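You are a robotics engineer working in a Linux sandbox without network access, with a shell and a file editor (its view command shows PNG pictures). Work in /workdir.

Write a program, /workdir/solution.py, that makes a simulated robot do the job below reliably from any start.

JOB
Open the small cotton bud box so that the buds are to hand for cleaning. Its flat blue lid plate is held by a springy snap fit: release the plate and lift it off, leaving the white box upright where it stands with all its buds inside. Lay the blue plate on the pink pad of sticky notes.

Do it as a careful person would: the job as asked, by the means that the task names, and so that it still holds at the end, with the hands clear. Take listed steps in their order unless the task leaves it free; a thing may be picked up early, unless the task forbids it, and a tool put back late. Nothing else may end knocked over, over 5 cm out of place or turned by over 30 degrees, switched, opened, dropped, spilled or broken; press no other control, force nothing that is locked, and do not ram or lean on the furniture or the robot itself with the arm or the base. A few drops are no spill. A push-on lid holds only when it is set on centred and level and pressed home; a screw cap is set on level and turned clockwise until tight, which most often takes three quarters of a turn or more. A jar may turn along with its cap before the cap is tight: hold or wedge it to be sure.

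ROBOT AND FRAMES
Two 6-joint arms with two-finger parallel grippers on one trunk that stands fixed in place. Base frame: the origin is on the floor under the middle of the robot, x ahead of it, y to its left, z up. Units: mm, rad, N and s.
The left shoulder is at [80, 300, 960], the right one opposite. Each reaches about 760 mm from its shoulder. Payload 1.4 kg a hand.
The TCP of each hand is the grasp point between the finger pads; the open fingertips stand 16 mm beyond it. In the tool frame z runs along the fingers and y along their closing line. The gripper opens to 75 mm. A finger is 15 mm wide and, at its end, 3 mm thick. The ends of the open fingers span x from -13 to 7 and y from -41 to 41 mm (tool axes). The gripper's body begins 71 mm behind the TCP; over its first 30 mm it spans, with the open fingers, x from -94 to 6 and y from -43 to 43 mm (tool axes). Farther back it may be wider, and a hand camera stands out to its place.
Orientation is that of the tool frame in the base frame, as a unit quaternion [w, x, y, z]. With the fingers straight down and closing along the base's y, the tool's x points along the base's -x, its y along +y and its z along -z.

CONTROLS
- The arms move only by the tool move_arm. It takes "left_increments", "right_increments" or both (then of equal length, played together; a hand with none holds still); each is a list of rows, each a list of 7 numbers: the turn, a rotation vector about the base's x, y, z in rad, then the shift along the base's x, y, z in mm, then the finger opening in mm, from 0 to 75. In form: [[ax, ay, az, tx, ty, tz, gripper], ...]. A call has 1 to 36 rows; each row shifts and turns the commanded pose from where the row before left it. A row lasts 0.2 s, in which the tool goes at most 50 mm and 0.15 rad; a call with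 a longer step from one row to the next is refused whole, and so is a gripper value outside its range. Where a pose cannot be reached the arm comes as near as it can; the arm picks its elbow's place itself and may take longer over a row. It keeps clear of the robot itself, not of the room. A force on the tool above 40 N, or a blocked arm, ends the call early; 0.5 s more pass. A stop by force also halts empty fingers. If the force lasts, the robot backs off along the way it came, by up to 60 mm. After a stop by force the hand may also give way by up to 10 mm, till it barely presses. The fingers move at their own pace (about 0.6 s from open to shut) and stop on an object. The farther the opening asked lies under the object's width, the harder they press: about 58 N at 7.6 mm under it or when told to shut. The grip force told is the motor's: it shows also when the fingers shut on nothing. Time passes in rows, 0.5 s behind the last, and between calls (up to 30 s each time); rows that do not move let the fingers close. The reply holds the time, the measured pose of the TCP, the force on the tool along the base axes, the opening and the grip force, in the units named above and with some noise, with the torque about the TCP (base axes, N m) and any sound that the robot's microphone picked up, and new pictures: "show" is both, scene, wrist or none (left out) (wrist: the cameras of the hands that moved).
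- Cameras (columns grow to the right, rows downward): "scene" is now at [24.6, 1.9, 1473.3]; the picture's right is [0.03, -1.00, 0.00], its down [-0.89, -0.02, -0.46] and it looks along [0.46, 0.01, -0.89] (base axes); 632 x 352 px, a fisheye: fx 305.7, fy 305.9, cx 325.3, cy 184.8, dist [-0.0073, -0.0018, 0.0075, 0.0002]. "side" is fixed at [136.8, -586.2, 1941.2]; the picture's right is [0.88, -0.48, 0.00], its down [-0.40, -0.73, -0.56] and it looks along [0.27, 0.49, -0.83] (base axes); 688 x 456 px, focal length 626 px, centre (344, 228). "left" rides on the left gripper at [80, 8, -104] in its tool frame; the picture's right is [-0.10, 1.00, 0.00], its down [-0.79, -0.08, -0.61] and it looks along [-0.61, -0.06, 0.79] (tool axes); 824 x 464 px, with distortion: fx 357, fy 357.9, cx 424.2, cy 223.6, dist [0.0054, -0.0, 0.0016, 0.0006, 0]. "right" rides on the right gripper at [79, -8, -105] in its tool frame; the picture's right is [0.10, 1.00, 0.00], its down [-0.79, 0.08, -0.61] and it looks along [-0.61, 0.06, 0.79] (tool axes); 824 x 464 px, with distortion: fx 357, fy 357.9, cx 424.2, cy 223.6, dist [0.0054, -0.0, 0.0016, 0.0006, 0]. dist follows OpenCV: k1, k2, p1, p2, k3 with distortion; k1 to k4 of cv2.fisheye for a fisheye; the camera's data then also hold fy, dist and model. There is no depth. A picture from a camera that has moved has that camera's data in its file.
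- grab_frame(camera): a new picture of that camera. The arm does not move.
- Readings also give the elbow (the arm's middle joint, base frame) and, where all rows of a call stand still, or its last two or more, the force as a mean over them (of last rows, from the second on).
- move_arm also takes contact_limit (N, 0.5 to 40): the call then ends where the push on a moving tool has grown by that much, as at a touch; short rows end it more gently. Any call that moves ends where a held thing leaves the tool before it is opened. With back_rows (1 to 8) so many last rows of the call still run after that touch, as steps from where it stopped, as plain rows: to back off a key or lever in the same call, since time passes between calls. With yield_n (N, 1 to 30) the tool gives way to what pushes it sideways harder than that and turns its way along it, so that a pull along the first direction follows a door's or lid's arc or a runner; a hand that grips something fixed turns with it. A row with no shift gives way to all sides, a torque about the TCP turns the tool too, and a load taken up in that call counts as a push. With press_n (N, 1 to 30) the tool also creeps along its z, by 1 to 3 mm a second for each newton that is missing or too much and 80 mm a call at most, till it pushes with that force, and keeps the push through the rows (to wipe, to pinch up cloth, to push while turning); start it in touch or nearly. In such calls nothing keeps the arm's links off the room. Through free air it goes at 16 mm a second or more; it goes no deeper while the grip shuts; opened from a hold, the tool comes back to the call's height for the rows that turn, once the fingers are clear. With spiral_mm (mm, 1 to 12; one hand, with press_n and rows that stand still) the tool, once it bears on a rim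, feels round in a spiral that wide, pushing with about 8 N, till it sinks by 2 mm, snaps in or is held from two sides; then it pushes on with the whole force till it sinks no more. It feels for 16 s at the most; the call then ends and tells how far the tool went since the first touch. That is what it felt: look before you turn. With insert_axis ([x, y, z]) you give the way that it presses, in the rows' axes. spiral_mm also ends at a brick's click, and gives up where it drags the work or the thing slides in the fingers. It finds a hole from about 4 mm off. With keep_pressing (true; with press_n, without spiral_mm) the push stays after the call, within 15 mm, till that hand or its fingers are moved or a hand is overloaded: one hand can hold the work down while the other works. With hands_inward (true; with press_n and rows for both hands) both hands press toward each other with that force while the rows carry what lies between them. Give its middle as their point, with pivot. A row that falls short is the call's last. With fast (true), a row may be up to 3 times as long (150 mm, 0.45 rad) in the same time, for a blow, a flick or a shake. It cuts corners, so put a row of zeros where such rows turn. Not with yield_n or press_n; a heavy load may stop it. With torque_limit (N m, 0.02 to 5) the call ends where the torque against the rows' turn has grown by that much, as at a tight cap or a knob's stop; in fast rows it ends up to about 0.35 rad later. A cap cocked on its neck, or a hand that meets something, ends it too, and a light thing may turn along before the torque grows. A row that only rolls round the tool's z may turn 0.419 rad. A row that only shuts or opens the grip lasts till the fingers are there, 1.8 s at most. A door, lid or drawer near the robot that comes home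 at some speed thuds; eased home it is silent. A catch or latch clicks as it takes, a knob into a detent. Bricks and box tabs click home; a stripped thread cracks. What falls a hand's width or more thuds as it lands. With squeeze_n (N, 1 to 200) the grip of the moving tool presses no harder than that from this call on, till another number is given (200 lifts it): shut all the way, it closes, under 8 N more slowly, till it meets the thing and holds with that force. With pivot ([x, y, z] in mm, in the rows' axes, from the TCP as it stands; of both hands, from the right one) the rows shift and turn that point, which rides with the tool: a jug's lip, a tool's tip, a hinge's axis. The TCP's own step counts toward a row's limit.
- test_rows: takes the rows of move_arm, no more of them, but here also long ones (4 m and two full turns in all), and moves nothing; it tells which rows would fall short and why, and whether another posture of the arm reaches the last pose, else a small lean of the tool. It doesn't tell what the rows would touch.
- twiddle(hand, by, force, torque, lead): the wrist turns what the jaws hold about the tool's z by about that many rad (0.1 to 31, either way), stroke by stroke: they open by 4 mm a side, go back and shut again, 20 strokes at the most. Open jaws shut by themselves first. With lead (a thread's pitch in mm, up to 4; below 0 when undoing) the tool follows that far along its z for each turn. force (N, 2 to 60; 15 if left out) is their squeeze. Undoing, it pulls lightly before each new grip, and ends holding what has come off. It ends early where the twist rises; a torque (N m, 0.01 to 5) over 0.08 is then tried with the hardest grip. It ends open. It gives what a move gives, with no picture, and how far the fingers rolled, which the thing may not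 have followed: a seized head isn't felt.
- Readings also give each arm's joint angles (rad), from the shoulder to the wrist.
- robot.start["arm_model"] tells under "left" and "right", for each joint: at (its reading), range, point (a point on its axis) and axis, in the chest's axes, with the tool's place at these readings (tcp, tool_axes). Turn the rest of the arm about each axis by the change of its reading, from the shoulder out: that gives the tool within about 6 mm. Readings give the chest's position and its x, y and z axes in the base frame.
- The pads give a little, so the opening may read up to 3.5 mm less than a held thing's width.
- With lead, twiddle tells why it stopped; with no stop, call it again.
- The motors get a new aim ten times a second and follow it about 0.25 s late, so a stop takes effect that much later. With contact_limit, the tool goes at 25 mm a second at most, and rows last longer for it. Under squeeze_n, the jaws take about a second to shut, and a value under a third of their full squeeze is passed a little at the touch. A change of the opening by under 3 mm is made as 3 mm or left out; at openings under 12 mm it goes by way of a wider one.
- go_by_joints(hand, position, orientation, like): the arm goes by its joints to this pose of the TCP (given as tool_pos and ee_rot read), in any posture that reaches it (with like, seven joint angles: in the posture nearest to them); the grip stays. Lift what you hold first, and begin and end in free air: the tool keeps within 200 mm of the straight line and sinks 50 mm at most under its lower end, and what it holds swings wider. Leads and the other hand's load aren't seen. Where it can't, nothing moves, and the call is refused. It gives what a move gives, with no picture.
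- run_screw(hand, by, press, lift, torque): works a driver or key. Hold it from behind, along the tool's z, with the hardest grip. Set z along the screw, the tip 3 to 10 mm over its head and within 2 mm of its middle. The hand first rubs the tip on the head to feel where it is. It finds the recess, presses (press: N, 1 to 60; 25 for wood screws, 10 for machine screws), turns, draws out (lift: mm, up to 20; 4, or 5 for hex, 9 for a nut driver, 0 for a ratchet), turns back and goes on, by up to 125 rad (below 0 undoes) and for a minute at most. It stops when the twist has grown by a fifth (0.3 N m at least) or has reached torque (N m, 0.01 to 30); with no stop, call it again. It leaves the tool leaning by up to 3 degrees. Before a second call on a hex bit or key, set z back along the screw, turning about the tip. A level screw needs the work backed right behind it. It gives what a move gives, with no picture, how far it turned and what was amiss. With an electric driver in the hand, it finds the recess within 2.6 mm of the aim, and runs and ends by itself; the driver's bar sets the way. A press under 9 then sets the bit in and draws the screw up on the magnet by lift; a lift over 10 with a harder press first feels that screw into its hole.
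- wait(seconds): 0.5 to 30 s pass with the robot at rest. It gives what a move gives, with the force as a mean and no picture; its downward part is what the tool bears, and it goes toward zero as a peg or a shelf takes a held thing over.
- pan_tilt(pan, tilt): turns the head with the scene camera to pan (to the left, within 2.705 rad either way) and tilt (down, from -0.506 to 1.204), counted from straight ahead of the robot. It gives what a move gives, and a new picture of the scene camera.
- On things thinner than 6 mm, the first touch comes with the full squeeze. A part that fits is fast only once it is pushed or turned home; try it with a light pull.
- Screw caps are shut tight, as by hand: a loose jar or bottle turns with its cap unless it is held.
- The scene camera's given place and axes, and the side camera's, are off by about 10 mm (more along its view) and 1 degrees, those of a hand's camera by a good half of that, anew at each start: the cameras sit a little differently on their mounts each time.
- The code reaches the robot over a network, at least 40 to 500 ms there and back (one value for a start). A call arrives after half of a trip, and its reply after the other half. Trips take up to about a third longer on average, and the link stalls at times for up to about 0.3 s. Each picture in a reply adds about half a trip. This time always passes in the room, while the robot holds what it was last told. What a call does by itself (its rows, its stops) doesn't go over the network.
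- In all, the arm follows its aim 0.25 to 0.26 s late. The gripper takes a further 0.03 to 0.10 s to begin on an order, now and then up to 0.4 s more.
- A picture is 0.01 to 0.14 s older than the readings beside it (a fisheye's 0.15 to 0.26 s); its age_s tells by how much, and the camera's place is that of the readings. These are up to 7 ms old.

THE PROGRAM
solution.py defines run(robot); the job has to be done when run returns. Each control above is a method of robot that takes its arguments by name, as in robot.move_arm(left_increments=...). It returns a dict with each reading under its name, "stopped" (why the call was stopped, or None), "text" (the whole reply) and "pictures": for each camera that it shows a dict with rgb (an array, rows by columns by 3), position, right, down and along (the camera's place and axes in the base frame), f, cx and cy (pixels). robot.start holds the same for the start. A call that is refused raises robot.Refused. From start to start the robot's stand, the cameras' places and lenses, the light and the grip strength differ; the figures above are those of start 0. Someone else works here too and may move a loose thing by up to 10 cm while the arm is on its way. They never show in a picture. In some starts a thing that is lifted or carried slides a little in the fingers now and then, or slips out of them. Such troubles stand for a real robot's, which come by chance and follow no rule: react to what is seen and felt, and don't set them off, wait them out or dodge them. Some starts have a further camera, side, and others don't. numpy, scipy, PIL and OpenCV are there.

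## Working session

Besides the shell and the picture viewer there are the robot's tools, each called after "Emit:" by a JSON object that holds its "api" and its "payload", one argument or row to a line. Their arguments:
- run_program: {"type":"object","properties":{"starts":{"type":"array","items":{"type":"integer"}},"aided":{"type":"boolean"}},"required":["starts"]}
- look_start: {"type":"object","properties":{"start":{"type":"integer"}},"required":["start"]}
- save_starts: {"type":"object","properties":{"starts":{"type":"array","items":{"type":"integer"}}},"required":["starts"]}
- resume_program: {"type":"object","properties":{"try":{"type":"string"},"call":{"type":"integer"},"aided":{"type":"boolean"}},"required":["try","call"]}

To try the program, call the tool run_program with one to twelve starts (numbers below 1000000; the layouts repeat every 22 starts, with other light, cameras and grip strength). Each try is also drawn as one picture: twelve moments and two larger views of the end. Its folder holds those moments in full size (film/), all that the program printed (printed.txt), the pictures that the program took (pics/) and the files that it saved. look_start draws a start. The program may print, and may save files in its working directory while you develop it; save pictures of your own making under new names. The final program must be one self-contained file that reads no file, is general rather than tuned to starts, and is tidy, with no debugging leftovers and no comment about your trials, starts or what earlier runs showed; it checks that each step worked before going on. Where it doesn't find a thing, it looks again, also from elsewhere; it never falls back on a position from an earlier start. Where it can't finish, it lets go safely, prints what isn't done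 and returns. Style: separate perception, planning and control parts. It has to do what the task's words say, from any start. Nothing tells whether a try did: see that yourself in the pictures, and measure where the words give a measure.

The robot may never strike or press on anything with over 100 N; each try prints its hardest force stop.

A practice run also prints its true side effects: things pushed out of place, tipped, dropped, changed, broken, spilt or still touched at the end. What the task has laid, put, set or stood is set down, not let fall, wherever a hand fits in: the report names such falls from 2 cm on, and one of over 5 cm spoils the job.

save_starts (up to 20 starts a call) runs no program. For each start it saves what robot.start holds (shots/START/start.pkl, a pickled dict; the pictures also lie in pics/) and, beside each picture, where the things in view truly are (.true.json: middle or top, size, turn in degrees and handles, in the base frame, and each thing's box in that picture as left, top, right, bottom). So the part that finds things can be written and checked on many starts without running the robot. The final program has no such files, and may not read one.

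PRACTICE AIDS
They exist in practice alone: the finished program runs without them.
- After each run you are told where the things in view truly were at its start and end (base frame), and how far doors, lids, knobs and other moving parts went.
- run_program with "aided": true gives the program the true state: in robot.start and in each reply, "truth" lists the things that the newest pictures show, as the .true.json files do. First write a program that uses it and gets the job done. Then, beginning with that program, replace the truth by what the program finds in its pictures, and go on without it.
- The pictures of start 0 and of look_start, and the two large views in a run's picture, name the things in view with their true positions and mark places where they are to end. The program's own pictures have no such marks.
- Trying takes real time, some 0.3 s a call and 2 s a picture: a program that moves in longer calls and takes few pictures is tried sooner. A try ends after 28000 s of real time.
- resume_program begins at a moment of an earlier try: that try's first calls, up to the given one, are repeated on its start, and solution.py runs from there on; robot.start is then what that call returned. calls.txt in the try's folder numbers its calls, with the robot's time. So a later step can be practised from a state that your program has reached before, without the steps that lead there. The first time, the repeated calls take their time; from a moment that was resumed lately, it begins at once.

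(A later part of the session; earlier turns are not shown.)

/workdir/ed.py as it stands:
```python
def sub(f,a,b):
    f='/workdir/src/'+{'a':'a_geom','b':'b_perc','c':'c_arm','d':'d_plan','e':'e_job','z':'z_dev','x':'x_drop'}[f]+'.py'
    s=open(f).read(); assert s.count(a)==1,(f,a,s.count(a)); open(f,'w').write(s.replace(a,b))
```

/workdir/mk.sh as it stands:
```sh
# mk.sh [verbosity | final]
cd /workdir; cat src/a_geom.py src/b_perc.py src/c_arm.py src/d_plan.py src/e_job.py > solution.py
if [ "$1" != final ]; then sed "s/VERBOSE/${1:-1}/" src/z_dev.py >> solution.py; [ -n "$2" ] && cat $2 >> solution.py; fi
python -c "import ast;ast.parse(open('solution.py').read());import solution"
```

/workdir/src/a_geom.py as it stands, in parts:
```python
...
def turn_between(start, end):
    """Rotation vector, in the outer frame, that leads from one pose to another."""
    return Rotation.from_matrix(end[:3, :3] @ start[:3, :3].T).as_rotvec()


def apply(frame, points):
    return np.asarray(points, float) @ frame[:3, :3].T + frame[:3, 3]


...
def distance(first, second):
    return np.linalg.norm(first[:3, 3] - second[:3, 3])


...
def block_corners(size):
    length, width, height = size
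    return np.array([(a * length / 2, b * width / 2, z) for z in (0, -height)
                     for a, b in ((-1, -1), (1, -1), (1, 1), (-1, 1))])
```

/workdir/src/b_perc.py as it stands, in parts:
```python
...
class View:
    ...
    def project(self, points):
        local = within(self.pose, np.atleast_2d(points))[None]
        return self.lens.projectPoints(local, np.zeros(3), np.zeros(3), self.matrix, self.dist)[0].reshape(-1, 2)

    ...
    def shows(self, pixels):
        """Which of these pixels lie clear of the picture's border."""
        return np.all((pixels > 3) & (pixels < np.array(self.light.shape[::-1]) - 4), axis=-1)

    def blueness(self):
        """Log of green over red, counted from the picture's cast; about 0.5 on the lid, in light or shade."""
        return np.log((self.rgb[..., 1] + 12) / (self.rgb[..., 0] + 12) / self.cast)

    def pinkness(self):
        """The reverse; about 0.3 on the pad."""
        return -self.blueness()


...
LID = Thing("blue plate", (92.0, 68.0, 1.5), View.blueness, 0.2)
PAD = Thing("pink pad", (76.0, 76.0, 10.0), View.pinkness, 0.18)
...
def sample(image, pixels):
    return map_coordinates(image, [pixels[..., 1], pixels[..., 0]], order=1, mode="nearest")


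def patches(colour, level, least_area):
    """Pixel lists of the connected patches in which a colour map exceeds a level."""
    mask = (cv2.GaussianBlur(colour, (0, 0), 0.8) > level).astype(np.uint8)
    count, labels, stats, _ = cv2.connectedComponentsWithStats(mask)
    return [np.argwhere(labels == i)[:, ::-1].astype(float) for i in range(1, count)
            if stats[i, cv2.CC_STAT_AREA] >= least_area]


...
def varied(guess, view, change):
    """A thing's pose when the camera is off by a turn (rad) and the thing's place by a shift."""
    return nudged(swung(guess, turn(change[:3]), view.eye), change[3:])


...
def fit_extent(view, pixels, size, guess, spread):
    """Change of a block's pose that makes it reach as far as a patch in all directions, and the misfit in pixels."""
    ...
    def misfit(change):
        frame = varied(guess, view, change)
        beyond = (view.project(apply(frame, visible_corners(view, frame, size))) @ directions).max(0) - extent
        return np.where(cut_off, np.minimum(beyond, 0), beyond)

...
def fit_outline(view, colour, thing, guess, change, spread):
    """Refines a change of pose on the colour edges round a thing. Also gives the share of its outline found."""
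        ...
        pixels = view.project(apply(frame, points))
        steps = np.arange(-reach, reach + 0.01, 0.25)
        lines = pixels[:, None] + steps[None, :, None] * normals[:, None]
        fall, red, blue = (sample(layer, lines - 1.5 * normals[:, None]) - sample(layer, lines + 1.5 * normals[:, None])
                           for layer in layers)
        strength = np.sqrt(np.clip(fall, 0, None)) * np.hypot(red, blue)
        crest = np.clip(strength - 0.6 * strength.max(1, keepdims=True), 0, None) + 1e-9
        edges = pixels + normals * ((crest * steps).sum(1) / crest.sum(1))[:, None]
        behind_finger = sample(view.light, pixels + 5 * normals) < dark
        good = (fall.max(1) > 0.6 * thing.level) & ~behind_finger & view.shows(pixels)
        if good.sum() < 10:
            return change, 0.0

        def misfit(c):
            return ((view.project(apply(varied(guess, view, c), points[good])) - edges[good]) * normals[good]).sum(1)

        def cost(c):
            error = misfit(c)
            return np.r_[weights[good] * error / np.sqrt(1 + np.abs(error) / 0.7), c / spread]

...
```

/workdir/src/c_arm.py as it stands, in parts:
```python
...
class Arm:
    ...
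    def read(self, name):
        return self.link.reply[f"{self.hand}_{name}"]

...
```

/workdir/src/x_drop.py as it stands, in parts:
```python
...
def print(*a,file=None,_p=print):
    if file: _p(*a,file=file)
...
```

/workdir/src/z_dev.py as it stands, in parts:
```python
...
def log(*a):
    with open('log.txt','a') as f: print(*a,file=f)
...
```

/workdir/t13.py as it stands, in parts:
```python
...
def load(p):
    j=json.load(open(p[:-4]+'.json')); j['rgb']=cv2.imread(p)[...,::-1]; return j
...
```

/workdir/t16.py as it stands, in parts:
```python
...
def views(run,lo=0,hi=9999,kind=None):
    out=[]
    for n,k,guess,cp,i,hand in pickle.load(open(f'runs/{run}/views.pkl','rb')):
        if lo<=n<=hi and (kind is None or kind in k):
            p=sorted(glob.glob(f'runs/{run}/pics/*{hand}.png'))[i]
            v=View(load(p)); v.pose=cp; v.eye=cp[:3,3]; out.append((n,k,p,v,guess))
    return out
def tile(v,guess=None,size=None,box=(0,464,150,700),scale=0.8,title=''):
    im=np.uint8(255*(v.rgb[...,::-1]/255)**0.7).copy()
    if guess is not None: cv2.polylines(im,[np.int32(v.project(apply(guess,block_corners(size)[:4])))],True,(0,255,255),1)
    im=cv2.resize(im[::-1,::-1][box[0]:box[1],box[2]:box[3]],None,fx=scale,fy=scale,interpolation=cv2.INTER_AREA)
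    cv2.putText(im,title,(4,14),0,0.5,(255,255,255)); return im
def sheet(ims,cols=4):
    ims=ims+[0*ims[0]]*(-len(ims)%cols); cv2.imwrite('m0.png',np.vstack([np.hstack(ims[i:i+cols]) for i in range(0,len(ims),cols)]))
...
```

Emit:
{"api": "run_program", "payload": {
  "starts": [12,15,16,17,18,19],
  "aided": true
}}

```text
start 12: the program ran to its end; ended at 245 s after 191 calls; force stops 0; side effects: cotton bud box/cap was dropped, not set down; picture: runs/045_start12/film.png
truly, at the start (base frame, mm): cotton bud box middle [730.0, 20.0, 921.0], turned 0.0 degrees; black USB plug middle [593.0, 193.0, 804.0], turned -59.0 degrees; black USB lead middle [618.0, 361.0, 802.0]; inspection lamp switch middle [580.0, 540.0, 822.0], turned to 0.0 degrees (shut 0.0, open 14.0); white USB lead middle [574.0, 555.0, 809.0]; second white USB plug middle [694.0, 439.0, 804.0], turned -23.0 degrees; sticky notes middle [580.0, 20.0, 805.0], turned 0.0 degrees; inspection lamp middle [650.0, 573.0, 955.0], turned 20.0 degrees; dark grey laptop lid middle [715.0, 229.0, 627.0], turned to 92.0 degrees (shut 0.0, open 135.0); dark grey laptop middle [614.0, 230.0, 521.0], turned -90.0 degrees; toner tub lid middle [730.0, 20.0, 907.0], turned 0.0 degrees; beige toner tub middle [730.0, 20.0, 853.0], turned 0.0 degrees; cotton bud box lid middle [730.0, 20.0, 932.0], turned 0.0 degrees; second black USB plug middle [836.0, 284.0, 804.0], turned -42.0 degrees; black laptop lid middle [618.0, 192.0, 510.0], turned to -0.0 degrees (shut 0.0, open 135.0)
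truly, at the end (base frame, mm): cotton bud box middle [731.0, 23.0, 921.0], turned 1.0 degrees; black USB plug middle [593.0, 193.0, 804.0], turned -59.0 degrees; cotton bud middle [731.0, 37.0, 916.0], turned 0.0 degrees; cotton bud middle [730.0, 27.0, 916.0], turned -1.0 degrees; black USB lead middle [618.0, 361.0, 802.0]; cotton bud middle [732.0, 19.0, 916.0], turned 1.0 degrees; toner tub lid middle [730.0, 20.0, 907.0], turned 0.0 degrees; cotton bud middle [731.0, 10.0, 916.0], turned 0.0 degrees; cotton bud middle [730.0, 0.0, 916.0], turned -1.0 degrees; cotton bud box lid middle [574.0, 21.0, 812.0], turned -180.0 degrees; sticky notes middle [582.0, 20.0, 805.0], turned 0.0 degrees; beige toner tub middle [730.0, 20.0, 853.0], turned 0.0 degrees; second white USB plug middle [694.0, 439.0, 804.0], turned -23.0 degrees; inspection lamp middle [650.0, 573.0, 955.0], turned 20.0 degrees; second black USB plug middle [836.0, 284.0, 804.0], turned -42.0 degrees; white USB lead middle [574.0, 555.0, 809.0]
truly, parts that move: inspection lamp switch turns from 0 (shut) to 14 (open) degrees: 0 at the start, 0 to 0 on the way, 0 at the end; dark grey laptop lid turns from 0 (shut) to 135 (open) degrees: 92 at the start, 92 to 92 on the way, 92 at the end; black laptop lid turns from 0 (shut) to 135 (open) degrees: -0 at the start, -0 to -0 on the way, -0 at the end; dark grey laptop power key slides from 0 (shut) to 1 (open) mm: -0 at the start, -0 to -0 on the way, -0 at the end; glue gun trigger turns from 0 (shut) to 18 (open) degrees: -0 at the start, -0 to -0 on the way, -0 at the end

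start 15: the program ran to its end; ended at 307 s after 222 calls; force stops 0; side effects: cotton bud box/cap was dropped, not set down; picture: runs/045_start15/film.png
truly, at the start (base frame, mm): cotton bud box middle [680.0, 20.0, 921.0], turned 0.0 degrees; black USB plug middle [543.0, 193.0, 804.0], turned -59.0 degrees; black USB lead middle [568.0, 361.0, 802.0]; inspection lamp switch middle [530.0, 540.0, 822.0], turned to 0.0 degrees (shut 0.0, open 14.0); second white USB plug middle [644.0, 439.0, 804.0], turned -23.0 degrees; white USB lead middle [524.0, 555.0, 809.0]; sticky notes middle [530.0, 20.0, 805.0], turned 0.0 degrees; inspection lamp middle [600.0, 573.0, 955.0], turned 20.0 degrees; second black USB plug middle [786.0, 284.0, 804.0], turned -42.0 degrees; toner tub lid middle [680.0, 20.0, 907.0], turned 0.0 degrees; beige toner tub middle [680.0, 20.0, 853.0], turned 0.0 degrees; cotton bud box lid middle [680.0, 20.0, 932.0], turned 0.0 degrees; dark grey laptop middle [564.0, 230.0, 521.0], turned -90.0 degrees; black laptop lid middle [568.0, 192.0, 510.0], turned to -0.0 degrees (shut 0.0, open 135.0); black laptop middle [568.0, 192.0, 497.0], turned -91.0 degrees
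truly, at the end (base frame, mm): cotton bud box middle [684.0, 27.0, 921.0], turned 1.0 degrees; cotton bud middle [684.0, 49.0, 916.0], turned 0.0 degrees; black USB plug middle [543.0, 193.0, 804.0], turned -59.0 degrees; cotton bud middle [687.0, 40.0, 916.0], turned 3.0 degrees; cotton bud middle [684.0, 29.0, 916.0], turned 1.0 degrees; cotton bud middle [684.0, 22.0, 916.0], turned 2.0 degrees; toner tub lid middle [679.0, 20.0, 907.0], turned 0.0 degrees; cotton bud middle [684.0, 13.0, 916.0], turned 2.0 degrees; cotton bud middle [689.0, 1.0, 916.0], turned 2.0 degrees; black USB lead middle [568.0, 361.0, 802.0]; beige toner tub middle [679.0, 20.0, 853.0], turned 0.0 degrees; cotton bud box lid middle [529.0, 17.0, 812.0], turned 178.0 degrees; sticky notes middle [536.0, 18.0, 805.0], turned -2.0 degrees; second white USB plug middle [644.0, 439.0, 804.0], turned -23.0 degrees; second black USB plug middle [786.0, 284.0, 804.0], turned -42.0 degrees; inspection lamp middle [600.0, 573.0, 955.0], turned 20.0 degrees
truly, parts that move: inspection lamp switch turns from 0 (shut) to 14 (open) degrees: 0 at the start, 0 to 0 on the way, 0 at the end; black laptop lid turns from 0 (shut) to 135 (open) degrees: -0 at the start, -0 to -0 on the way, -0 at the end; dark grey laptop lid turns from 0 (shut) to 135 (open) degrees: 92 at the start, 92 to 92 on the way, 92 at the end

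start 16: the program ran to its end; ended at 218 s after 161 calls; force stops 0; side effects: cotton bud box/cap on the floor; picture: runs/045_start16/film.png
truly, at the start (base frame, mm): cotton bud box middle [680.0, 20.0, 921.0], turned 0.0 degrees; black USB plug middle [543.0, 193.0, 804.0], turned -59.0 degrees; black USB lead middle [568.0, 361.0, 802.0]; inspection lamp switch middle [530.0, 540.0, 822.0], turned to 0.0 degrees (shut 0.0, open 14.0); second white USB plug middle [644.0, 439.0, 804.0], turned -23.0 degrees; white USB lead middle [524.0, 555.0, 809.0]; sticky notes middle [530.0, 20.0, 805.0], turned 0.0 degrees; inspection lamp middle [600.0, 573.0, 955.0], turned 20.0 degrees; second black USB plug middle [786.0, 284.0, 804.0], turned -42.0 degrees; toner tub lid middle [680.0, 20.0, 907.0], turned 0.0 degrees; beige toner tub middle [680.0, 20.0, 853.0], turned 0.0 degrees; cotton bud box lid middle [680.0, 20.0, 932.0], turned 0.0 degrees; dark grey laptop middle [564.0, 230.0, 521.0], turned -90.0 degrees; black laptop lid middle [568.0, 192.0, 510.0], turned to -0.0 degrees (shut 0.0, open 135.0); black laptop middle [568.0, 192.0, 497.0], turned -91.0 degrees
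truly, at the end (base frame, mm): cotton bud box middle [681.0, 22.0, 921.0], turned 0.0 degrees; cotton bud middle [680.0, 26.0, 916.0], turned -1.0 degrees; cotton bud middle [680.0, -1.0, 916.0], turned -1.0 degrees; cotton bud middle [681.0, 9.0, 916.0], turned 0.0 degrees; cotton bud middle [681.0, 36.0, 916.0], turned 0.0 degrees; cotton bud middle [682.0, 18.0, 916.0], turned 1.0 degrees; cotton bud middle [682.0, 45.0, 916.0], turned 1.0 degrees; toner tub lid middle [680.0, 20.0, 907.0], turned 0.0 degrees; sticky notes middle [530.0, 20.0, 805.0], turned 0.0 degrees; beige toner tub middle [680.0, 20.0, 853.0], turned 0.0 degrees; black USB plug middle [543.0, 193.0, 804.0], turned -59.0 degrees; black USB lead middle [568.0, 361.0, 802.0]; pen pot middle [860.0, 200.0, 849.0], turned 0.0 degrees; second black USB plug middle [786.0, 284.0, 804.0], turned -42.0 degrees
truly, parts that move: inspection lamp switch turns from 0 (shut) to 14 (open) degrees: 0 at the start, 0 to 0 on the way, 0 at the end; black laptop lid turns from 0 (shut) to 135 (open) degrees: -0 at the start, -0 to -0 on the way, -0 at the end

start 17: the program ran to its end; ended at 261 s after 209 calls; force stops 0; side effects: cotton bud box/cap was dropped, not set down; picture: runs/045_start17/film.png
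truly, at the start (base frame, mm): cotton bud box middle [680.0, 20.0, 921.0], turned 0.0 degrees; black USB plug middle [543.0, 193.0, 804.0], turned -59.0 degrees; black USB lead middle [568.0, 361.0, 802.0]; inspection lamp switch middle [530.0, 540.0, 822.0], turned to 0.0 degrees (shut 0.0, open 14.0); second white USB plug middle [644.0, 439.0, 804.0], turned -23.0 degrees; white USB lead middle [524.0, 555.0, 809.0]; sticky notes middle [530.0, 20.0, 805.0], turned 0.0 degrees; inspection lamp middle [600.0, 573.0, 955.0], turned 20.0 degrees; second black USB plug middle [786.0, 284.0, 804.0], turned -42.0 degrees; toner tub lid middle [680.0, 20.0, 907.0], turned 0.0 degrees; cotton bud box lid middle [680.0, 20.0, 932.0], turned 0.0 degrees; beige toner tub middle [680.0, 20.0, 853.0], turned 0.0 degrees; dark grey laptop middle [564.0, 230.0, 521.0], turned -90.0 degrees; black laptop lid middle [568.0, 192.0, 510.0], turned to -0.0 degrees (shut 0.0, open 135.0); black laptop middle [568.0, 192.0, 497.0], turned -91.0 degrees
truly, at the end (base frame, mm): cotton bud box middle [683.0, 22.0, 921.0], turned -1.0 degrees; black USB plug middle [543.0, 193.0, 804.0], turned -59.0 degrees; cotton bud middle [684.0, 45.0, 916.0], turned 1.0 degrees; cotton bud middle [683.0, 36.0, 916.0], turned 0.0 degrees; toner tub lid middle [681.0, 20.0, 907.0], turned 0.0 degrees; black USB lead middle [568.0, 361.0, 802.0]; beige toner tub middle [681.0, 20.0, 853.0], turned 0.0 degrees; cotton bud box lid middle [525.0, 20.0, 812.0], turned -1.0 degrees; sticky notes middle [531.0, 20.0, 805.0], turned 0.0 degrees; second white USB plug middle [644.0, 439.0, 804.0], turned -23.0 degrees; second black USB plug middle [786.0, 284.0, 804.0], turned -42.0 degrees; pen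 pot middle [860.0, 200.0, 849.0], turned 0.0 degrees; inspection lamp middle [600.0, 573.0, 955.0], turned 20.0 degrees; white USB lead middle [524.0, 555.0, 809.0]
truly, parts that move: inspection lamp switch turns from 0 (shut) to 14 (open) degrees: 0 at the start, 0 to 0 on the way, 0 at the end; black laptop lid turns from 0 (shut) to 135 (open) degrees: -0 at the start, -0 to -0 on the way, -0 at the end; glue gun trigger turns from 0 (shut) to 18 (open) degrees: -0 at the start, -0 to -0 on the way, -0 at the end; dark grey laptop lid turns from 0 (shut) to 135 (open) degrees: 92 at the start, 92 to 92 on the way, 92 at the end

start 18: the program ran to its end; ended at 305 s after 235 calls; force stops 0; side effects: cotton bud box/cap on the floor; cotton bud box/cap was dropped, not set down; picture: runs/045_start18/film.png
truly, at the start (base frame, mm): cotton bud box middle [680.0, 20.0, 921.0], turned 0.0 degrees; black USB plug middle [543.0, 193.0, 804.0], turned -59.0 degrees; black USB lead middle [568.0, 361.0, 802.0]; inspection lamp switch middle [530.0, 540.0, 822.0], turned to 0.0 degrees (shut 0.0, open 14.0); second white USB plug middle [644.0, 439.0, 804.0], turned -23.0 degrees; white USB lead middle [524.0, 555.0, 809.0]; sticky notes middle [530.0, 20.0, 805.0], turned 0.0 degrees; inspection lamp middle [600.0, 573.0, 955.0], turned 20.0 degrees; second black USB plug middle [786.0, 284.0, 804.0], turned -42.0 degrees; toner tub lid middle [680.0, 20.0, 907.0], turned 0.0 degrees; cotton bud box lid middle [680.0, 20.0, 932.0], turned 0.0 degrees; beige toner tub middle [680.0, 20.0, 853.0], turned 0.0 degrees; dark grey laptop middle [564.0, 230.0, 521.0], turned -90.0 degrees; black laptop lid middle [568.0, 192.0, 510.0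], turned to -0.0 degrees (shut 0.0, open 135.0); black laptop middle [568.0, 192.0, 497.0], turned -91.0 degrees
truly, at the end (base frame, mm): cotton bud box middle [681.0, 23.0, 921.0], turned 2.0 degrees; cotton bud middle [680.0, 27.0, 916.0], turned 0.0 degrees; cotton bud middle [681.0, 37.0, 916.0], turned 1.0 degrees; cotton bud middle [681.0, 10.0, 916.0], turned 1.0 degrees; cotton bud middle [681.0, 0.0, 916.0], turned 0.0 degrees; cotton bud middle [682.0, 19.0, 916.0], turned 2.0 degrees; cotton bud middle [681.0, 46.0, 916.0], turned 2.0 degrees; toner tub lid middle [680.0, 20.0, 907.0], turned 0.0 degrees; sticky notes middle [533.0, 15.0, 805.0], turned 2.0 degrees; beige toner tub middle [680.0, 20.0, 853.0], turned 0.0 degrees; black USB plug middle [543.0, 193.0, 804.0], turned -59.0 degrees; black USB lead middle [568.0, 361.0, 802.0]; pen pot middle [860.0, 200.0, 849.0], turned 0.0 degrees; second black USB plug middle [786.0, 284.0, 804.0], turned -42.0 degrees
truly, parts that move: inspection lamp switch turns from 0 (shut) to 14 (open) degrees: 0 at the start, 0 to 0 on the way, 0 at the end; black laptop lid turns from 0 (shut) to 135 (open) degrees: -0 at the start, -0 to -0 on the way, -0 at the end; dark grey laptop lid turns from 0 (shut) to 135 (open) degrees: 92 at the start, 92 to 92 on the way, 92 at the end

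start 19: the program ran to its end; ended at 257 s after 192 calls; force stops 0; side effects: none; picture: runs/045_start19/film.png
truly, at the start (base frame, mm): cotton bud box middle [680.0, 20.0, 921.0], turned 0.0 degrees; black USB plug middle [543.0, 193.0, 804.0], turned -59.0 degrees; black USB lead middle [568.0, 361.0, 802.0]; inspection lamp switch middle [530.0, 540.0, 822.0], turned to 0.0 degrees (shut 0.0, open 14.0); second white USB plug middle [644.0, 439.0, 804.0], turned -23.0 degrees; white USB lead middle [524.0, 555.0, 809.0]; sticky notes middle [530.0, 20.0, 805.0], turned 0.0 degrees; inspection lamp middle [600.0, 573.0, 955.0], turned 20.0 degrees; second black USB plug middle [786.0, 284.0, 804.0], turned -42.0 degrees; toner tub lid middle [680.0, 20.0, 907.0], turned 0.0 degrees; cotton bud box lid middle [680.0, 20.0, 932.0], turned 0.0 degrees; beige toner tub middle [680.0, 20.0, 853.0], turned 0.0 degrees; dark grey laptop middle [564.0, 230.0, 521.0], turned -90.0 degrees; black laptop lid middle [568.0, 192.0, 510.0], turned to -0.0 degrees (shut 0.0, open 135.0); black laptop middle [568.0, 192.0, 497.0], turned -91.0 degrees; white USB plug middle [556.0, 713.0, 804.0], turned 66.0 degrees
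truly, at the end (base frame, mm): cotton bud box middle [683.0, 22.0, 921.0], turned 2.0 degrees; cotton bud box lid middle [481.0, 24.0, 809.0], turned -174.0 degrees; sticky notes middle [530.0, 20.0, 805.0], turned 0.0 degrees; black USB plug middle [543.0, 193.0, 804.0], turned -59.0 degrees; beige toner tub middle [680.0, 20.0, 853.0], turned 0.0 degrees; toner tub lid middle [680.0, 20.0, 907.0], turned 0.0 degrees; cotton bud middle [683.0, -1.0, 916.0], turned 0.0 degrees; black USB lead middle [568.0, 361.0, 802.0]; second white USB plug middle [644.0, 439.0, 804.0], turned -23.0 degrees; second black USB plug middle [786.0, 284.0, 804.0], turned -42.0 degrees; inspection lamp middle [600.0, 573.0, 955.0], turned 20.0 degrees; pen pot middle [860.0, 200.0, 849.0], turned 0.0 degrees; dark grey laptop lid middle [665.0, 229.0, 627.0], turned to 92.0 degrees (shut 0.0, open 135.0); dark grey laptop power key middle [647.0, 102.0, 529.0], slid to -0.0 (shut 0.0, open 1.0); black laptop lid middle [568.0, 192.0, 510.0], turned to -0.0 degrees (shut 0.0, open 135.0); white USB lead middle [524.0, 555.0, 809.0]
truly, parts that move: inspection lamp switch turns from 0 (shut) to 14 (open) degrees: 0 at the start, 0 to 0 on the way, 0 at the end; black laptop lid turns from 0 (shut) to 135 (open) degrees: -0 at the start, -0 to -0 on the way, -0 at the end; dark grey laptop lid turns from 0 (shut) to 135 (open) degrees: 92 at the start, 92 to 92 on the way, 92 at the end; dark grey laptop power key slides from 0 (shut) to 1 (open) mm: -0 at the start, -0 to -0 on the way, -0 at the end; glue gun trigger turns from 0 (shut) to 18 (open) degrees: -0 at the start, -0 to -0 on the way, -0 at the end
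```

```bash
cd /workdir && cat > dl.sh <<'E'
sed -n '/== take_from_box/,$p' runs/$1/log.txt | grep -E "${2:-DROP|SETBACK|spot|== (take|lay|check)|padround|!!}" | sed -E 's/tub \[[67][378][019], [27]0, 853\] y0 t0 \| //; s/box \[[^|]*\| //; s/ +/ /g; s/\[ /[/g' | grep -v 'spot blue plate None' | grep -v 'dropped on purpose'
E
for s in 12 15 16 17 18 19; do echo "--- $s"; sh dl.sh 045_start$s; done
```

```text
--- 12
== take_from_box #71 t92 lid [604, 28, 977] y0 t3 | pad [580, 20, 805] y0 t0
DROP 1 back 86 up 42 noseup 3 -> (array([-162., 16., 812.]), 165.0, 180)
 spot blue plate [563.7 28.5 815.3] [0. 0. -16.4]
== take_from_desk #118 t153 lid [574, 35, 846] y166 t179 | pad [581, 19, 805] y0 t0
DROP 2 back 55 up 42 noseup 15 -> (array([-128., -21., 812.]), -180.0, 180)
 spot blue plate [595.4 -9.9 814.5] [0. 0. -1.]
== take_from_desk #167 t218 lid [612, 1, 847] y-180 t180 | pad [583, 20, 805] y0 t0
SETBACK the right hand cannot reach [642. 22. 981.]
== lay #182 t235 lid [574, 21, 812] y-180 t180 | pad [582, 20, 805] y0 t0
 padround True 0.46
== check #186 t237 lid [574, 21, 812] y-180 t180 | pad [582, 20, 805] y0 t0
--- 15
== take_from_box #75 t105 lid [555, 30, 973] y0 t4 | pad [530, 20, 805] y0 t0
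DROP 1 back 95 up 42 noseup 3 -> (array([-191., 51., 810.]), 169.0, 170)
 spot blue plate [497.6 75.2 809.8] [0. 0. -10.8]
== take_from_desk #122 t171 lid [500, 74, 846] y169 t170 | pad [530, 20, 805] y0 t0
DROP 2 back 70 up 42 noseup 3 -> (array([-174., -5., 812.]), -2.0, 0)
 spot blue plate [507.3 34.4 855.5] [0. 0. -2.4]
== take_from_desk #154 t217 lid [519, 17, 848] y-2 t1 | pad [533, 18, 805] y0 t0
DROP 3 back 56 up 60 noseup 7 -> (array([-186., -16., 812.]), 170.0, 180)
 spot blue plate [493.6 11.9 817.8] [0. 0. -10.6]
== take_from_desk #200 t281 lid [510, 4, 852] y170 t180 | pad [536, 16, 805] y-1 t0
== lay #213 t296 lid [529, 17, 812] y178 t180 | pad [536, 18, 805] y-2 t0
 padround True 0.45
== check #217 t298 lid [529, 17, 812] y178 t180 | pad [536, 18, 805] y-2 t0
--- 16
== take_from_box #71 t104 lid [555, 30, 977] y1 t1 | pad [530, 20, 805] y0 t0
DROP 1 back 54 up 60 noseup 3 -> None
SETBACK no camera finds the plate
SETBACK no camera finds the plate
SETBACK no camera finds the plate
--- 17
== take_from_box #75 t97 lid [554, 25, 978] y-1 t4 | pad [530, 20, 805] y0 t0
DROP 1 back 67 up 60 noseup 3 -> (array([-182., -72., 808.]), -147.0, 174)
 spot blue plate [491.8 -54.8 819. ] [0. 0. 26.]
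== take_from_desk #125 t158 lid [499, -56, 845] y-147 t174 | pad [530, 20, 805] y0 t0
DROP 2 back 95 up 42 noseup 3 -> (array([-139., -8., 812.]), -2.0, 0)
 spot blue plate [537.3 12.2 831.2] [0. 0. -2.2]
== take_from_desk #157 t200 lid [540, 6, 847] y-2 t0 | pad [531, 20, 805] y0 t0
DROP 3 back 100 up 60 noseup 3 -> (array([-116., 6., 812.]), 1.0, 0)
 spot blue plate [580.2 25.4 802. ] [0. 0. 0.2]
== take_from_desk #187 t238 lid [564, 20, 849] y1 t0 | pad [531, 20, 805] y0 t0
== lay #200 t252 lid [525, 20, 812] y-1 t0 | pad [531, 20, 805] y0 t0
 padround True 0.72
== check #204 t253 lid [525, 20, 812] y-1 t0 | pad [531, 20, 805] y0 t0
--- 18
== take_from_box #69 t95 lid [556, 29, 978] y2 t5 | pad [530, 20, 805] y0 t0
DROP 1 back 123 up 42 noseup 3 -> (array([-163., -4., 812.]), 172.0, 180)
 spot blue plate [507.2 16.1 824.5] [0. 0. -4.2]
== take_from_desk #116 t159 lid [522, 13, 848] y172 t180 | pad [532, 19, 805] y0 t0
DROP 2 back 64 up 60 noseup 3 -> (array([-176., 0., 812.]), -3.0, 0)
 spot blue plate [506.1 14.9 852.1] [0. 0. -3.3]
== take_from_desk #143 t196 lid [509, 19, 848] y-3 t1 | pad [533, 15, 805] y2 t0
DROP 3 back 64 up 42 noseup 3 -> None
SETBACK no camera finds the plate
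SETBACK no camera finds the plate
SETBACK no camera finds the plate
--- 19
== take_from_box #72 t100 lid [553, 25, 976] y1 t3 | pad [530, 20, 805] y0 t0
DROP 1 back 87 up 42 noseup 3 -> (array([-207., -2., 809.]), -174.0, 164)
 spot blue plate [413.8 19.4 874.2] [0. 0. 8.4]
 !! take_from_desk: the plate is not where it was
SETBACK the plate is not where it was
 spot blue plate [448.4 -2.6 842.5] [0. 0. 12.9]
 !! take_from_desk: the plate is not where it was
SETBACK the plate is not where it was
 spot blue plate [447.4 -3.1 842.9] [0. 0. 13.6]
 !! take_from_desk: the plate is not where it was
SETBACK the plate is not where it was
```

```bash
cd /workdir && sed -n '/DROP 1/,$p' runs/045_start19/log.txt | grep -v 'spot blue plate None' | head -30; python - <<'E'
from t16 import *
V=views('045_start19',80,999)
sheet([tile(v,g,LID.size,box=(130,464,170,650),scale=0.7,title=f'#{n}') for n,k,p,v,g in V][:9],3)
E
```

```text
DROP 1 back 87 up 42 noseup 3 -> (array([-207.,   -2.,  809.]), -174.0, 164)
SETBACK dropped on purpose
== withdraw #81 t113 
  grip left 75.0 -> 75.0 g0.1 #82 t114 tip [ 575.4  228.3 1069.9] 
== withdraw #82 t114 
  spot blue plate [413.8  19.4 874.2] [0.  0.  8.4]
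== withdraw #102 t139 
== withdraw #102 t139 
  grip right 75.0 -> 75.0 g0.1 #103 t140 tip [ 571.7 -228.3 1071.4] 
  locate blue plate #105 t144 [407.   18.7 856.8] [-0.6  2.2  4.6] moved [ -6.9   0.3 -17.3] tip [-76.1  -7.4  91.8]
  locate blue plate #107 t146 None
  locate blue plate #109 t147 None
  locate blue plate #111 t149 [466.6  19.  813. ] [ 4.3 -9.7  6.3] moved [ 61.   -4.2 -41.6] tip [-113.8   53.3  147.6]
  locate blue plate #113 t153 [488.5  21.1 803.6] [  1.  -13.8   6.3] moved [ 20.   -1.1 -13. ] tip [-62.6  -1.5  61.1]
  locate blue plate #116 t157 None
  !! take_from_desk: the plate is not where it was
SETBACK the plate is not where it was
== withdraw #116 t157 
  grip right 75.0 -> 75.0 g0.0 #117 t159 tip [466.3  18.1 809.4] 
== withdraw #120 t166 
  spot blue plate [448.4  -2.6 842.5] [ 0.   0.  12.9]
== withdraw #142 t194 
== withdraw #142 t194 
  grip right 75.0 -> 75.0 g0.1 #143 t195 tip [ 574.  -227.3 1070. ] 
  locate blue plate #145 t198 None
  locate blue plate #147 t200 [443.3  13.7 838.3] [0.3 1.2 7.6] moved [-1.4 17.  -4.2] tip [-109.4  -27.   119. ]
  locate blue plate #149 t202 [428.3  20.  839.6] [-0.9 -1.6  5.4] moved [-14.    8.2   0.9] tip [-63.5 -11.3  82.1]
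  locate blue plate #151 t204 [495.6  23.  806.6] [ 0.4 -7.   5.1] moved [ 66.3  -2.7 -34.9] tip [-106.2    2.5   86.8]
  !! take_from_desk: the plate is not where it was
SETBACK the plate is not where it was
```

View /workdir/m0.png

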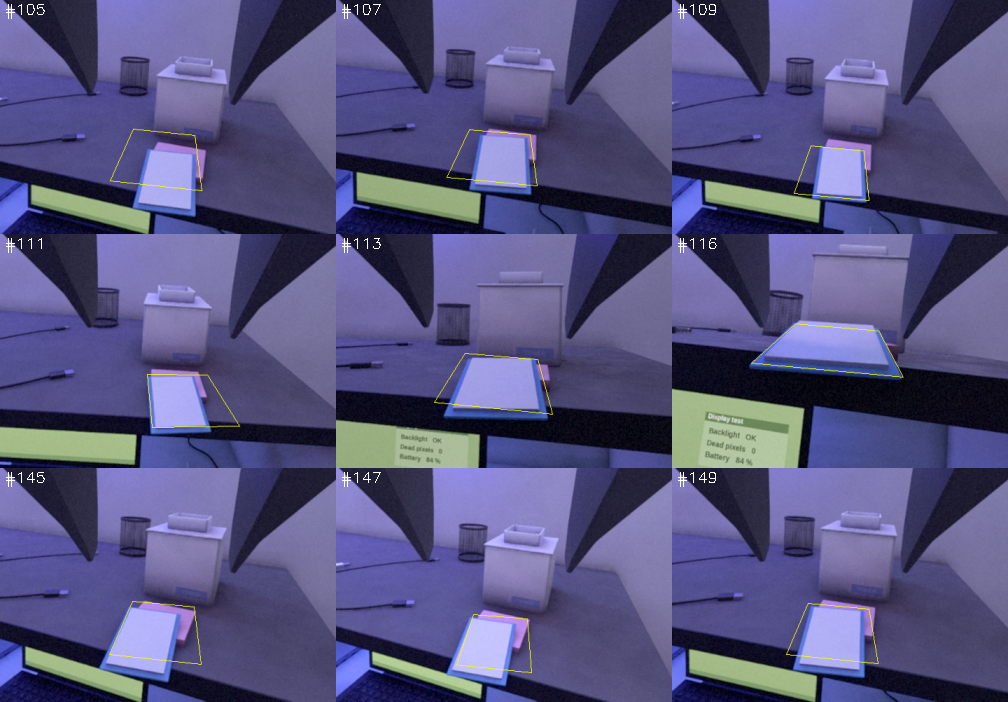

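```bash
cd /workdir && cat > t28.py <<'E'
from t16 import *
ims=[]
for n,k,p,v,g in views(sys.argv[1],int(sys.argv[2]),int(sys.argv[3]))[:9]:
        thing=LID; colour=thing.colour(v); spread=np.r_[np.radians([10]*3),np.full(3,45)]
        span=np.ptp(v.project(apply(g,block_corners(thing.size))),axis=0).max()
        b=np.uint8(np.clip(colour*300+60,0,255)); im=cv2.cvtColor(b,8); im[cv2.GaussianBlur(colour,(0,0),.8)>thing.level,2]=0
        for px in patches(colour,thing.level,span):
            e=np.ptp(px,axis=0).max()
            if .45*span<e<2.2*span:
                ch,err=fit_extent(v,px,thing.size,g,spread); ch2,sh=fit_outline(v,colour,thing,g,ch,spread); r=varied(g,v,ch2)
                print(n,'span %.0f ext %.0f err %.1f lim %.1f share %.2f'%(span,e,err,2+.04*span,sh),r[:3,3],np.degrees(turn_between(np.eye(4),r)))
                cv2.polylines(im,[np.int32(v.project(apply(r,block_corners(LID.size)[:4])))],True,(0,0,255),1)
        ims.append(cv2.resize(im[::-1,::-1][130:464,170:650],None,fx=.7,fy=.7,interpolation=cv2.INTER_AREA))
sheet(ims,3)
E
python t28.py 045_start19 80 999; python - <<'E'
import glob,cv2,numpy as np
for f in sorted(glob.glob('/workdir/shots/*/pics/*left.png'))[:40]:
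    im=cv2.imread(f).astype(float)+12; print(f.split('/')[3],'%.2f %.2f'%(np.median(im[...,1]/im[...,2]),np.median(im[...,0]/im[...,1])),end=' | ')
E
```

```text
105 span 131 ext 241 err 5.3 lim 7.2 share 0.53 [407.   18.7 856.8] [-0.6  2.2  4.6]
105 span 131 ext 85 err 3.1 lim 7.2 share 0.00 [339.   86.1 869. ] [ 2.7 23.1  7.1]
105 span 131 ext 103 err 2.7 lim 7.2 share 0.00 [434.4 254.  784.6] [15.8 29.  48.2]
107 span 129 ext 84 err 4.2 lim 7.2 share 0.00 [581.7 517.6 557.4] [28.3 -5.7 29.6]
107 span 129 ext 89 err 3.0 lim 7.2 share 0.00 [510.2 329.1 708.3] [28.9 23.1 20.5]
111 span 133 ext 156 err 2.4 lim 7.3 share 0.00 [380.1 226.8 822.2] [10.8 22.2 29.2]
111 span 133 ext 203 err 7.3 lim 7.3 share 0.00 [332.5 101.9 871.4] [10.6 29.3 20.9]
111 span 133 ext 93 err 0.9 lim 7.3 share 0.77 [480.7  18.2 804.5] [ -0.7 -13.2   5.4]
113 span 170 ext 242 err 8.6 lim 8.8 share 0.00 [407.   53.9 793.1] [15.  10.7 17.5]
113 span 170 ext 152 err 0.6 lim 8.8 share 0.35 [488.2  21.2 803.7] [ -0.  -14.5   6. ]
116 span 216 ext 295 err 12.5 lim 10.7 share 0.00 [449.1  63.1 768.6] [14.8 -3.  24.7]
116 span 216 ext 219 err 0.5 lim 10.7 share 0.26 [490.5  21.5 804.7] [  0.8 -14.9   6.2]
145 span 131 ext 90 err 3.6 lim 7.2 share 0.04 [350.6 118.5 815.5] [-0.9  0.1 37.4]
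147 span 107 ext 208 err 5.3 lim 6.3 share 0.42 [443.3  13.7 838.3] [0.3 1.2 7.6]
147 span 107 ext 78 err 3.1 lim 6.3 share 0.11 [375.4 165.2 816.8] [-0.3 26.1 42.5]
147 span 107 ext 66 err 1.7 lim 6.3 share 0.00 [527.9 344.9 685.9] [22.9 33.1 31.3]
149 span 131 ext 258 err 6.0 lim 7.2 share 0.40 [442.4  20.8 835. ] [-0.7  1.2  4.9]
149 span 131 ext 104 err 4.0 lim 7.2 share 0.00 [536.3 435.5 617.4] [ 73.3 -10.4  13.9]
149 span 131 ext 99 err 1.6 lim 7.2 share 0.00 [461.8 243.3 756.5] [22.  26.  43.6]
0 0.94 1.86 | 1 0.95 1.91 | 10 0.96 1.75 | 11 0.91 1.96 | 12 0.97 1.82 | 13 0.94 1.90 | 14 0.97 1.87 | 15 0.93 1.84 | 16 0.93 2.00 | 17 0.97 1.78 | 18 0.93 1.78 | 19 0.93 1.90 | 2 0.96 1.86 | 20 0.95 1.92 | 21 0.94 1.88 | 3 0.90 1.86 | 4 0.89 1.86 | 5 0.94 1.86 | 6 0.94 1.89 | 7 0.95 1.89 | 8 0.95 1.91 | 9 0.95 1.90 | 
```

View /workdir/m0.png

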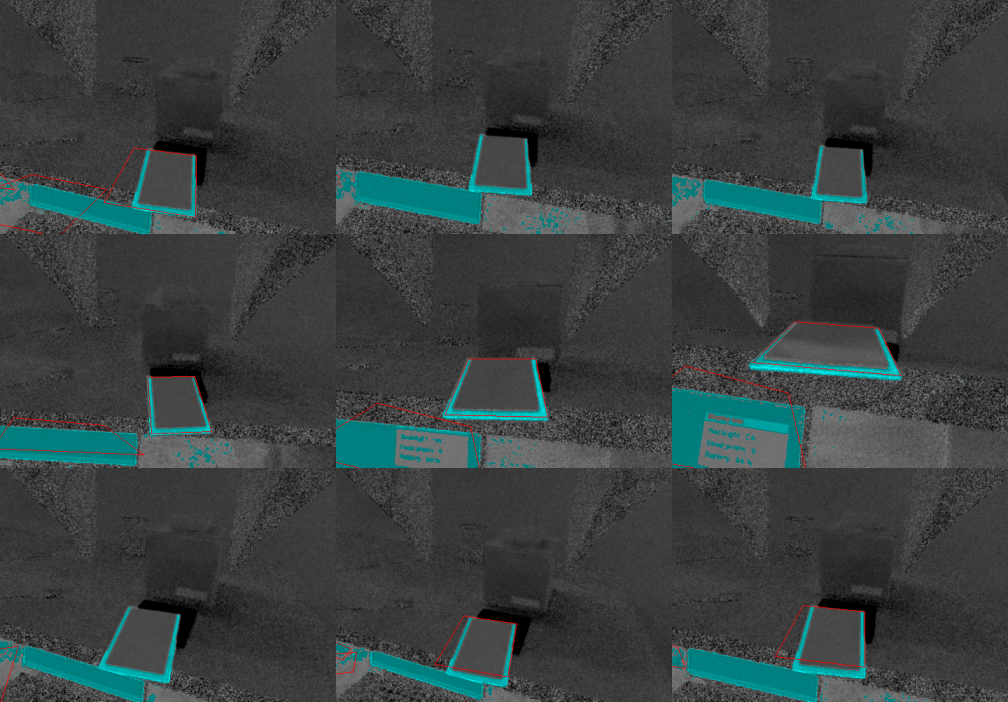

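```bash
cd /workdir && cp src/b_perc.py old/b_perc_045.py && python - <<'E'
from ed import sub
sub('b','''    def blueness(self):
        """Log of green over red, counted from the picture's cast; about 0.5 on the lid, in light or shade."""
        return np.log((self.rgb[..., 1] + 12) / (self.rgb[..., 0] + 12) / self.cast)

    def pinkness(self):
        """The reverse; about 0.3 on the pad."""
        return -self.blueness()
''','''    def over_red(self, layer):
        return np.log((layer + 12) / (self.rgb[..., 0] + 12) / self.cast)

    def blueness(self):
        """How far green and blue both exceed red, beyond the picture's cast; about 0.5 on the lid, in light or shade."""
        return self.over_red(self.rgb[..., 1:].min(2))

    def pinkness(self):
        """How far red exceeds green; about 0.3 on the pad."""
        return -self.over_red(self.rgb[..., 1])
''')
sub('b','''        behind_finger = sample(view.light, pixels + 5 * normals) < dark
        good = (fall.max(1) > 0.6 * thing.level) & ~behind_finger & view.shows(pixels)
''','''        good = (fall.max(1) > 0.6 * thing.level) & view.shows(pixels)
        maybe_hidden = sample(view.light, pixels + 5 * normals)[good] < dark  # it may go on behind a finger
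''')
sub('b','''            error = misfit(c)
''','''            error = np.minimum(misfit(c), np.where(maybe_hidden, 0, np.inf))
''')
E
python t28.py 045_start19 80 999
cat > t33.py <<'E'
from t16 import *
import os
new=locate
ns={}; exec(open('src/a_geom.py').read()+open('old/b_perc_045.py').read(),ns)
for run in sys.argv[1:]:
    out=[]
    for n,k,p,v,g in views(run):
        if k=='edge': continue
        th=LID if 'plate' in k else PAD; tho=ns['LID'] if 'plate' in k else ns['PAD']
        vo=ns['View'](load(p)); vo.pose=v.pose; vo.eye=v.eye
        a=new(v,th,g,4,20); b=ns['locate'](vo,tho,g,4,20)
        out.append(f"{n}:"+('NN' if a is None and b is None else 'newNone' if a is None else 'oldNone' if b is None else '%.1f/%.1f'%(distance(a,b),np.degrees(np.linalg.norm(turn_between(a,b))))))
    print(run,' '.join(out))
E
python t33.py 033_start3 033_start10 045_start12 045_start15 045_start17 045_start18
```

```text
105 span 131 ext 85 err 3.1 lim 7.2 share 0.11 [335.5 106.7 892.5] [-14.6  -1.2  30. ]
105 span 131 ext 97 err 0.6 lim 7.2 share 0.95 [480.   19.9 804.6] [ -0.4 -13.3   5.9]
105 span 131 ext 103 err 2.7 lim 7.2 share 0.13 [414.4  20.9 873.9] [ 1.2 -0.3  5.1]
107 span 129 ext 84 err 4.2 lim 7.2 share 0.05 [332.  130.  860.6] [ 1.3 -3.5 29.8]
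107 span 129 ext 89 err 3.0 lim 7.2 share 0.00 [414.5  56.  903.2] [ 2.4 -3.2  8.4]
107 span 129 ext 91 err 0.7 lim 7.2 share 0.94 [479.8  19.2 804. ] [ -0.3 -13.5   5.8]
109 span 107 ext 152 err 7.1 lim 6.3 share 0.11 [337.1 162.8 858. ] [10.2  6.9 33.2]
109 span 107 ext 81 err 0.6 lim 6.3 share 0.97 [478.2  18.  805. ] [ -1.1 -13.    5.5]
111 span 133 ext 156 err 2.4 lim 7.3 share 0.60 [401.9  18.4 856.7] [-1.9  2.1  3.6]
111 span 133 ext 93 err 0.9 lim 7.3 share 0.99 [479.7  18.4 805.1] [ -0.6 -13.    5.2]
113 span 170 ext 152 err 0.6 lim 8.8 share 0.78 [486.1  21.  803.6] [ -0.2 -14.6   5.9]
116 span 216 ext 219 err 0.5 lim 10.7 share 0.77 [486.8  21.5 803.9] [ -0.  -14.9   6.1]
145 span 131 ext 90 err 3.6 lim 7.2 share 0.17 [380.8 142.  810.6] [ 1.8 24.9 46.2]
145 span 131 ext 116 err 0.6 lim 7.2 share 0.86 [481.   21.8 804.1] [ -0.2 -14.2   6.1]
145 span 131 ext 117 err 1.2 lim 7.2 share 0.04 [364.5 112.1 837.3] [11.1  4.5 29.1]
147 span 107 ext 100 err 0.7 lim 6.3 share 0.94 [480.3  21.  804.3] [  0.3 -14.3   6.1]
147 span 107 ext 78 err 3.1 lim 6.3 share 0.22 [377. 166. 814.] [ 3.1 25.6 43.5]
147 span 107 ext 66 err 1.7 lim 6.3 share 0.05 [342.6  92.3 878.8] [12.9 23.6 10.5]
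149 span 131 ext 104 err 4.0 lim 7.2 share 0.00 [431.7  97.3 911.3] [  4.8 -10.8  22. ]
149 span 131 ext 105 err 0.7 lim 7.2 share 0.91 [481.   21.4 804.4] [ -0.5 -13.9   6.1]
149 span 131 ext 99 err 1.6 lim 7.2 share 0.24 [428.7  13.6 805. ] [-0.5  6.1  9.3]
033_start3 17:0.0/0.0 19:0.0/0.0 22:0.0/0.0 24:0.0/0.0 71:0.0/0.0 73:0.0/0.0 86:0.0/0.0
033_start10 17:0.0/0.0 19:1.3/0.1 22:0.0/0.0 24:0.0/0.0 74:0.0/0.0 76:0.0/0.0 89:0.0/0.0
045_start12 17:0.0/0.0 19:0.0/0.0 22:0.0/0.0 24:0.0/0.0 104:0.1/0.2 106:0.1/0.2 108:0.1/0.1 111:0.1/0.1 114:0.1/0.1 153:0.1/0.3 155:0.1/0.3 157:0.0/0.1 160:0.0/0.0 163:0.0/0.1 172:0.0/0.0 174:0.0/0.0 185:0.2/0.4
045_start15 17:0.0/0.0 19:0.0/0.0 22:0.0/0.0 24:0.0/0.0 108:0.2/0.5 110:0.1/0.4 112:0.3/0.2 115:0.3/0.1 118:0.3/0.2 140:0.4/0.3 142:0.2/0.2 144:0.3/0.2 147:0.3/0.1 150:0.2/0.1 189:0.2/0.3 191:0.2/0.2 193:0.1/0.2 196:0.3/0.2 203:0.0/0.0 205:0.0/0.0 216:0.2/0.2
045_start17 17:0.0/0.0 19:0.0/0.0 22:0.0/0.0 24:0.0/0.0 108:0.1/0.5 110:0.3/0.6 112:2.1/2.3 115:1.2/0.7 118:3.9/2.8 121:1.8/1.3 143:0.0/0.0 145:0.0/0.0 147:0.0/0.0 150:0.0/0.0 153:0.0/0.0 173:0.1/0.0 175:0.1/0.0 177:0.1/0.0 180:0.0/0.0 183:0.0/0.0 190:0.0/0.0 192:0.0/0.0 203:0.1/0.1
045_start18 17:0.0/0.0 19:0.0/0.0 22:0.0/0.0 24:0.0/0.0 102:0.3/0.2 104:0.3/0.2 106:0.3/0.2 109:0.4/0.3 112:0.4/0.2 132:0.2/0.3 134:0.2/0.3 136:0.2/0.2 139:0.2/0.1
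```

View /workdir/m0.png

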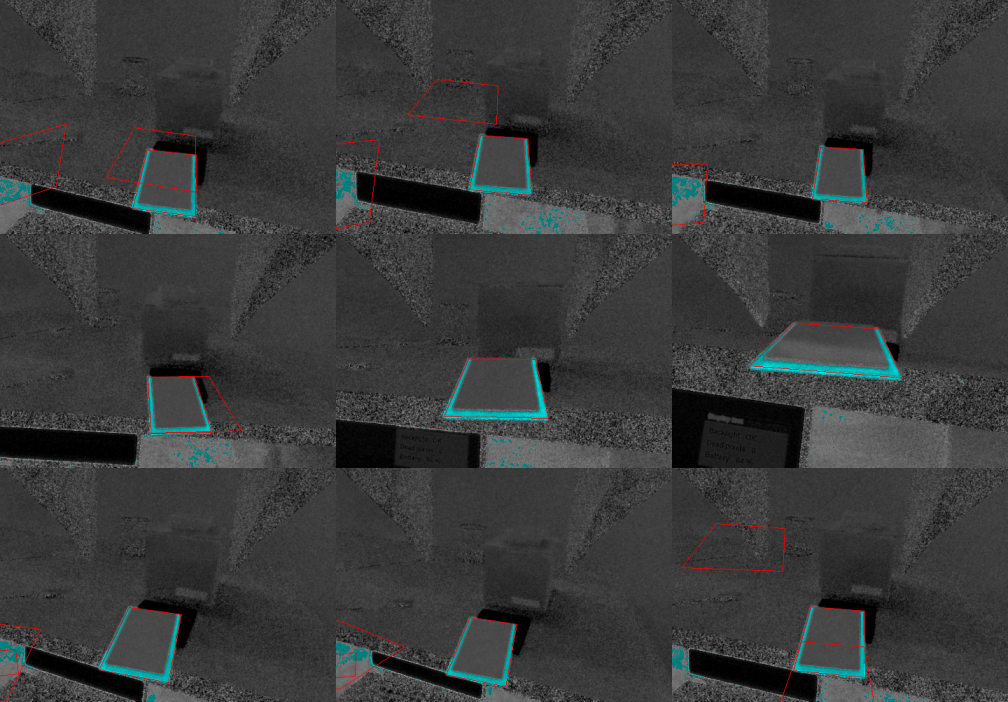

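```bash
cd /workdir && python - <<'E'
from ed import sub
sub('d',"ATTEMPTS = 4","ATTEMPTS = 6")
sub('b',"best, best_share = None, 0.33","best, best_share = None, 0.4")
E
sh mk.sh 0; cp -r src old/src_046
```

```text
(no output)
```

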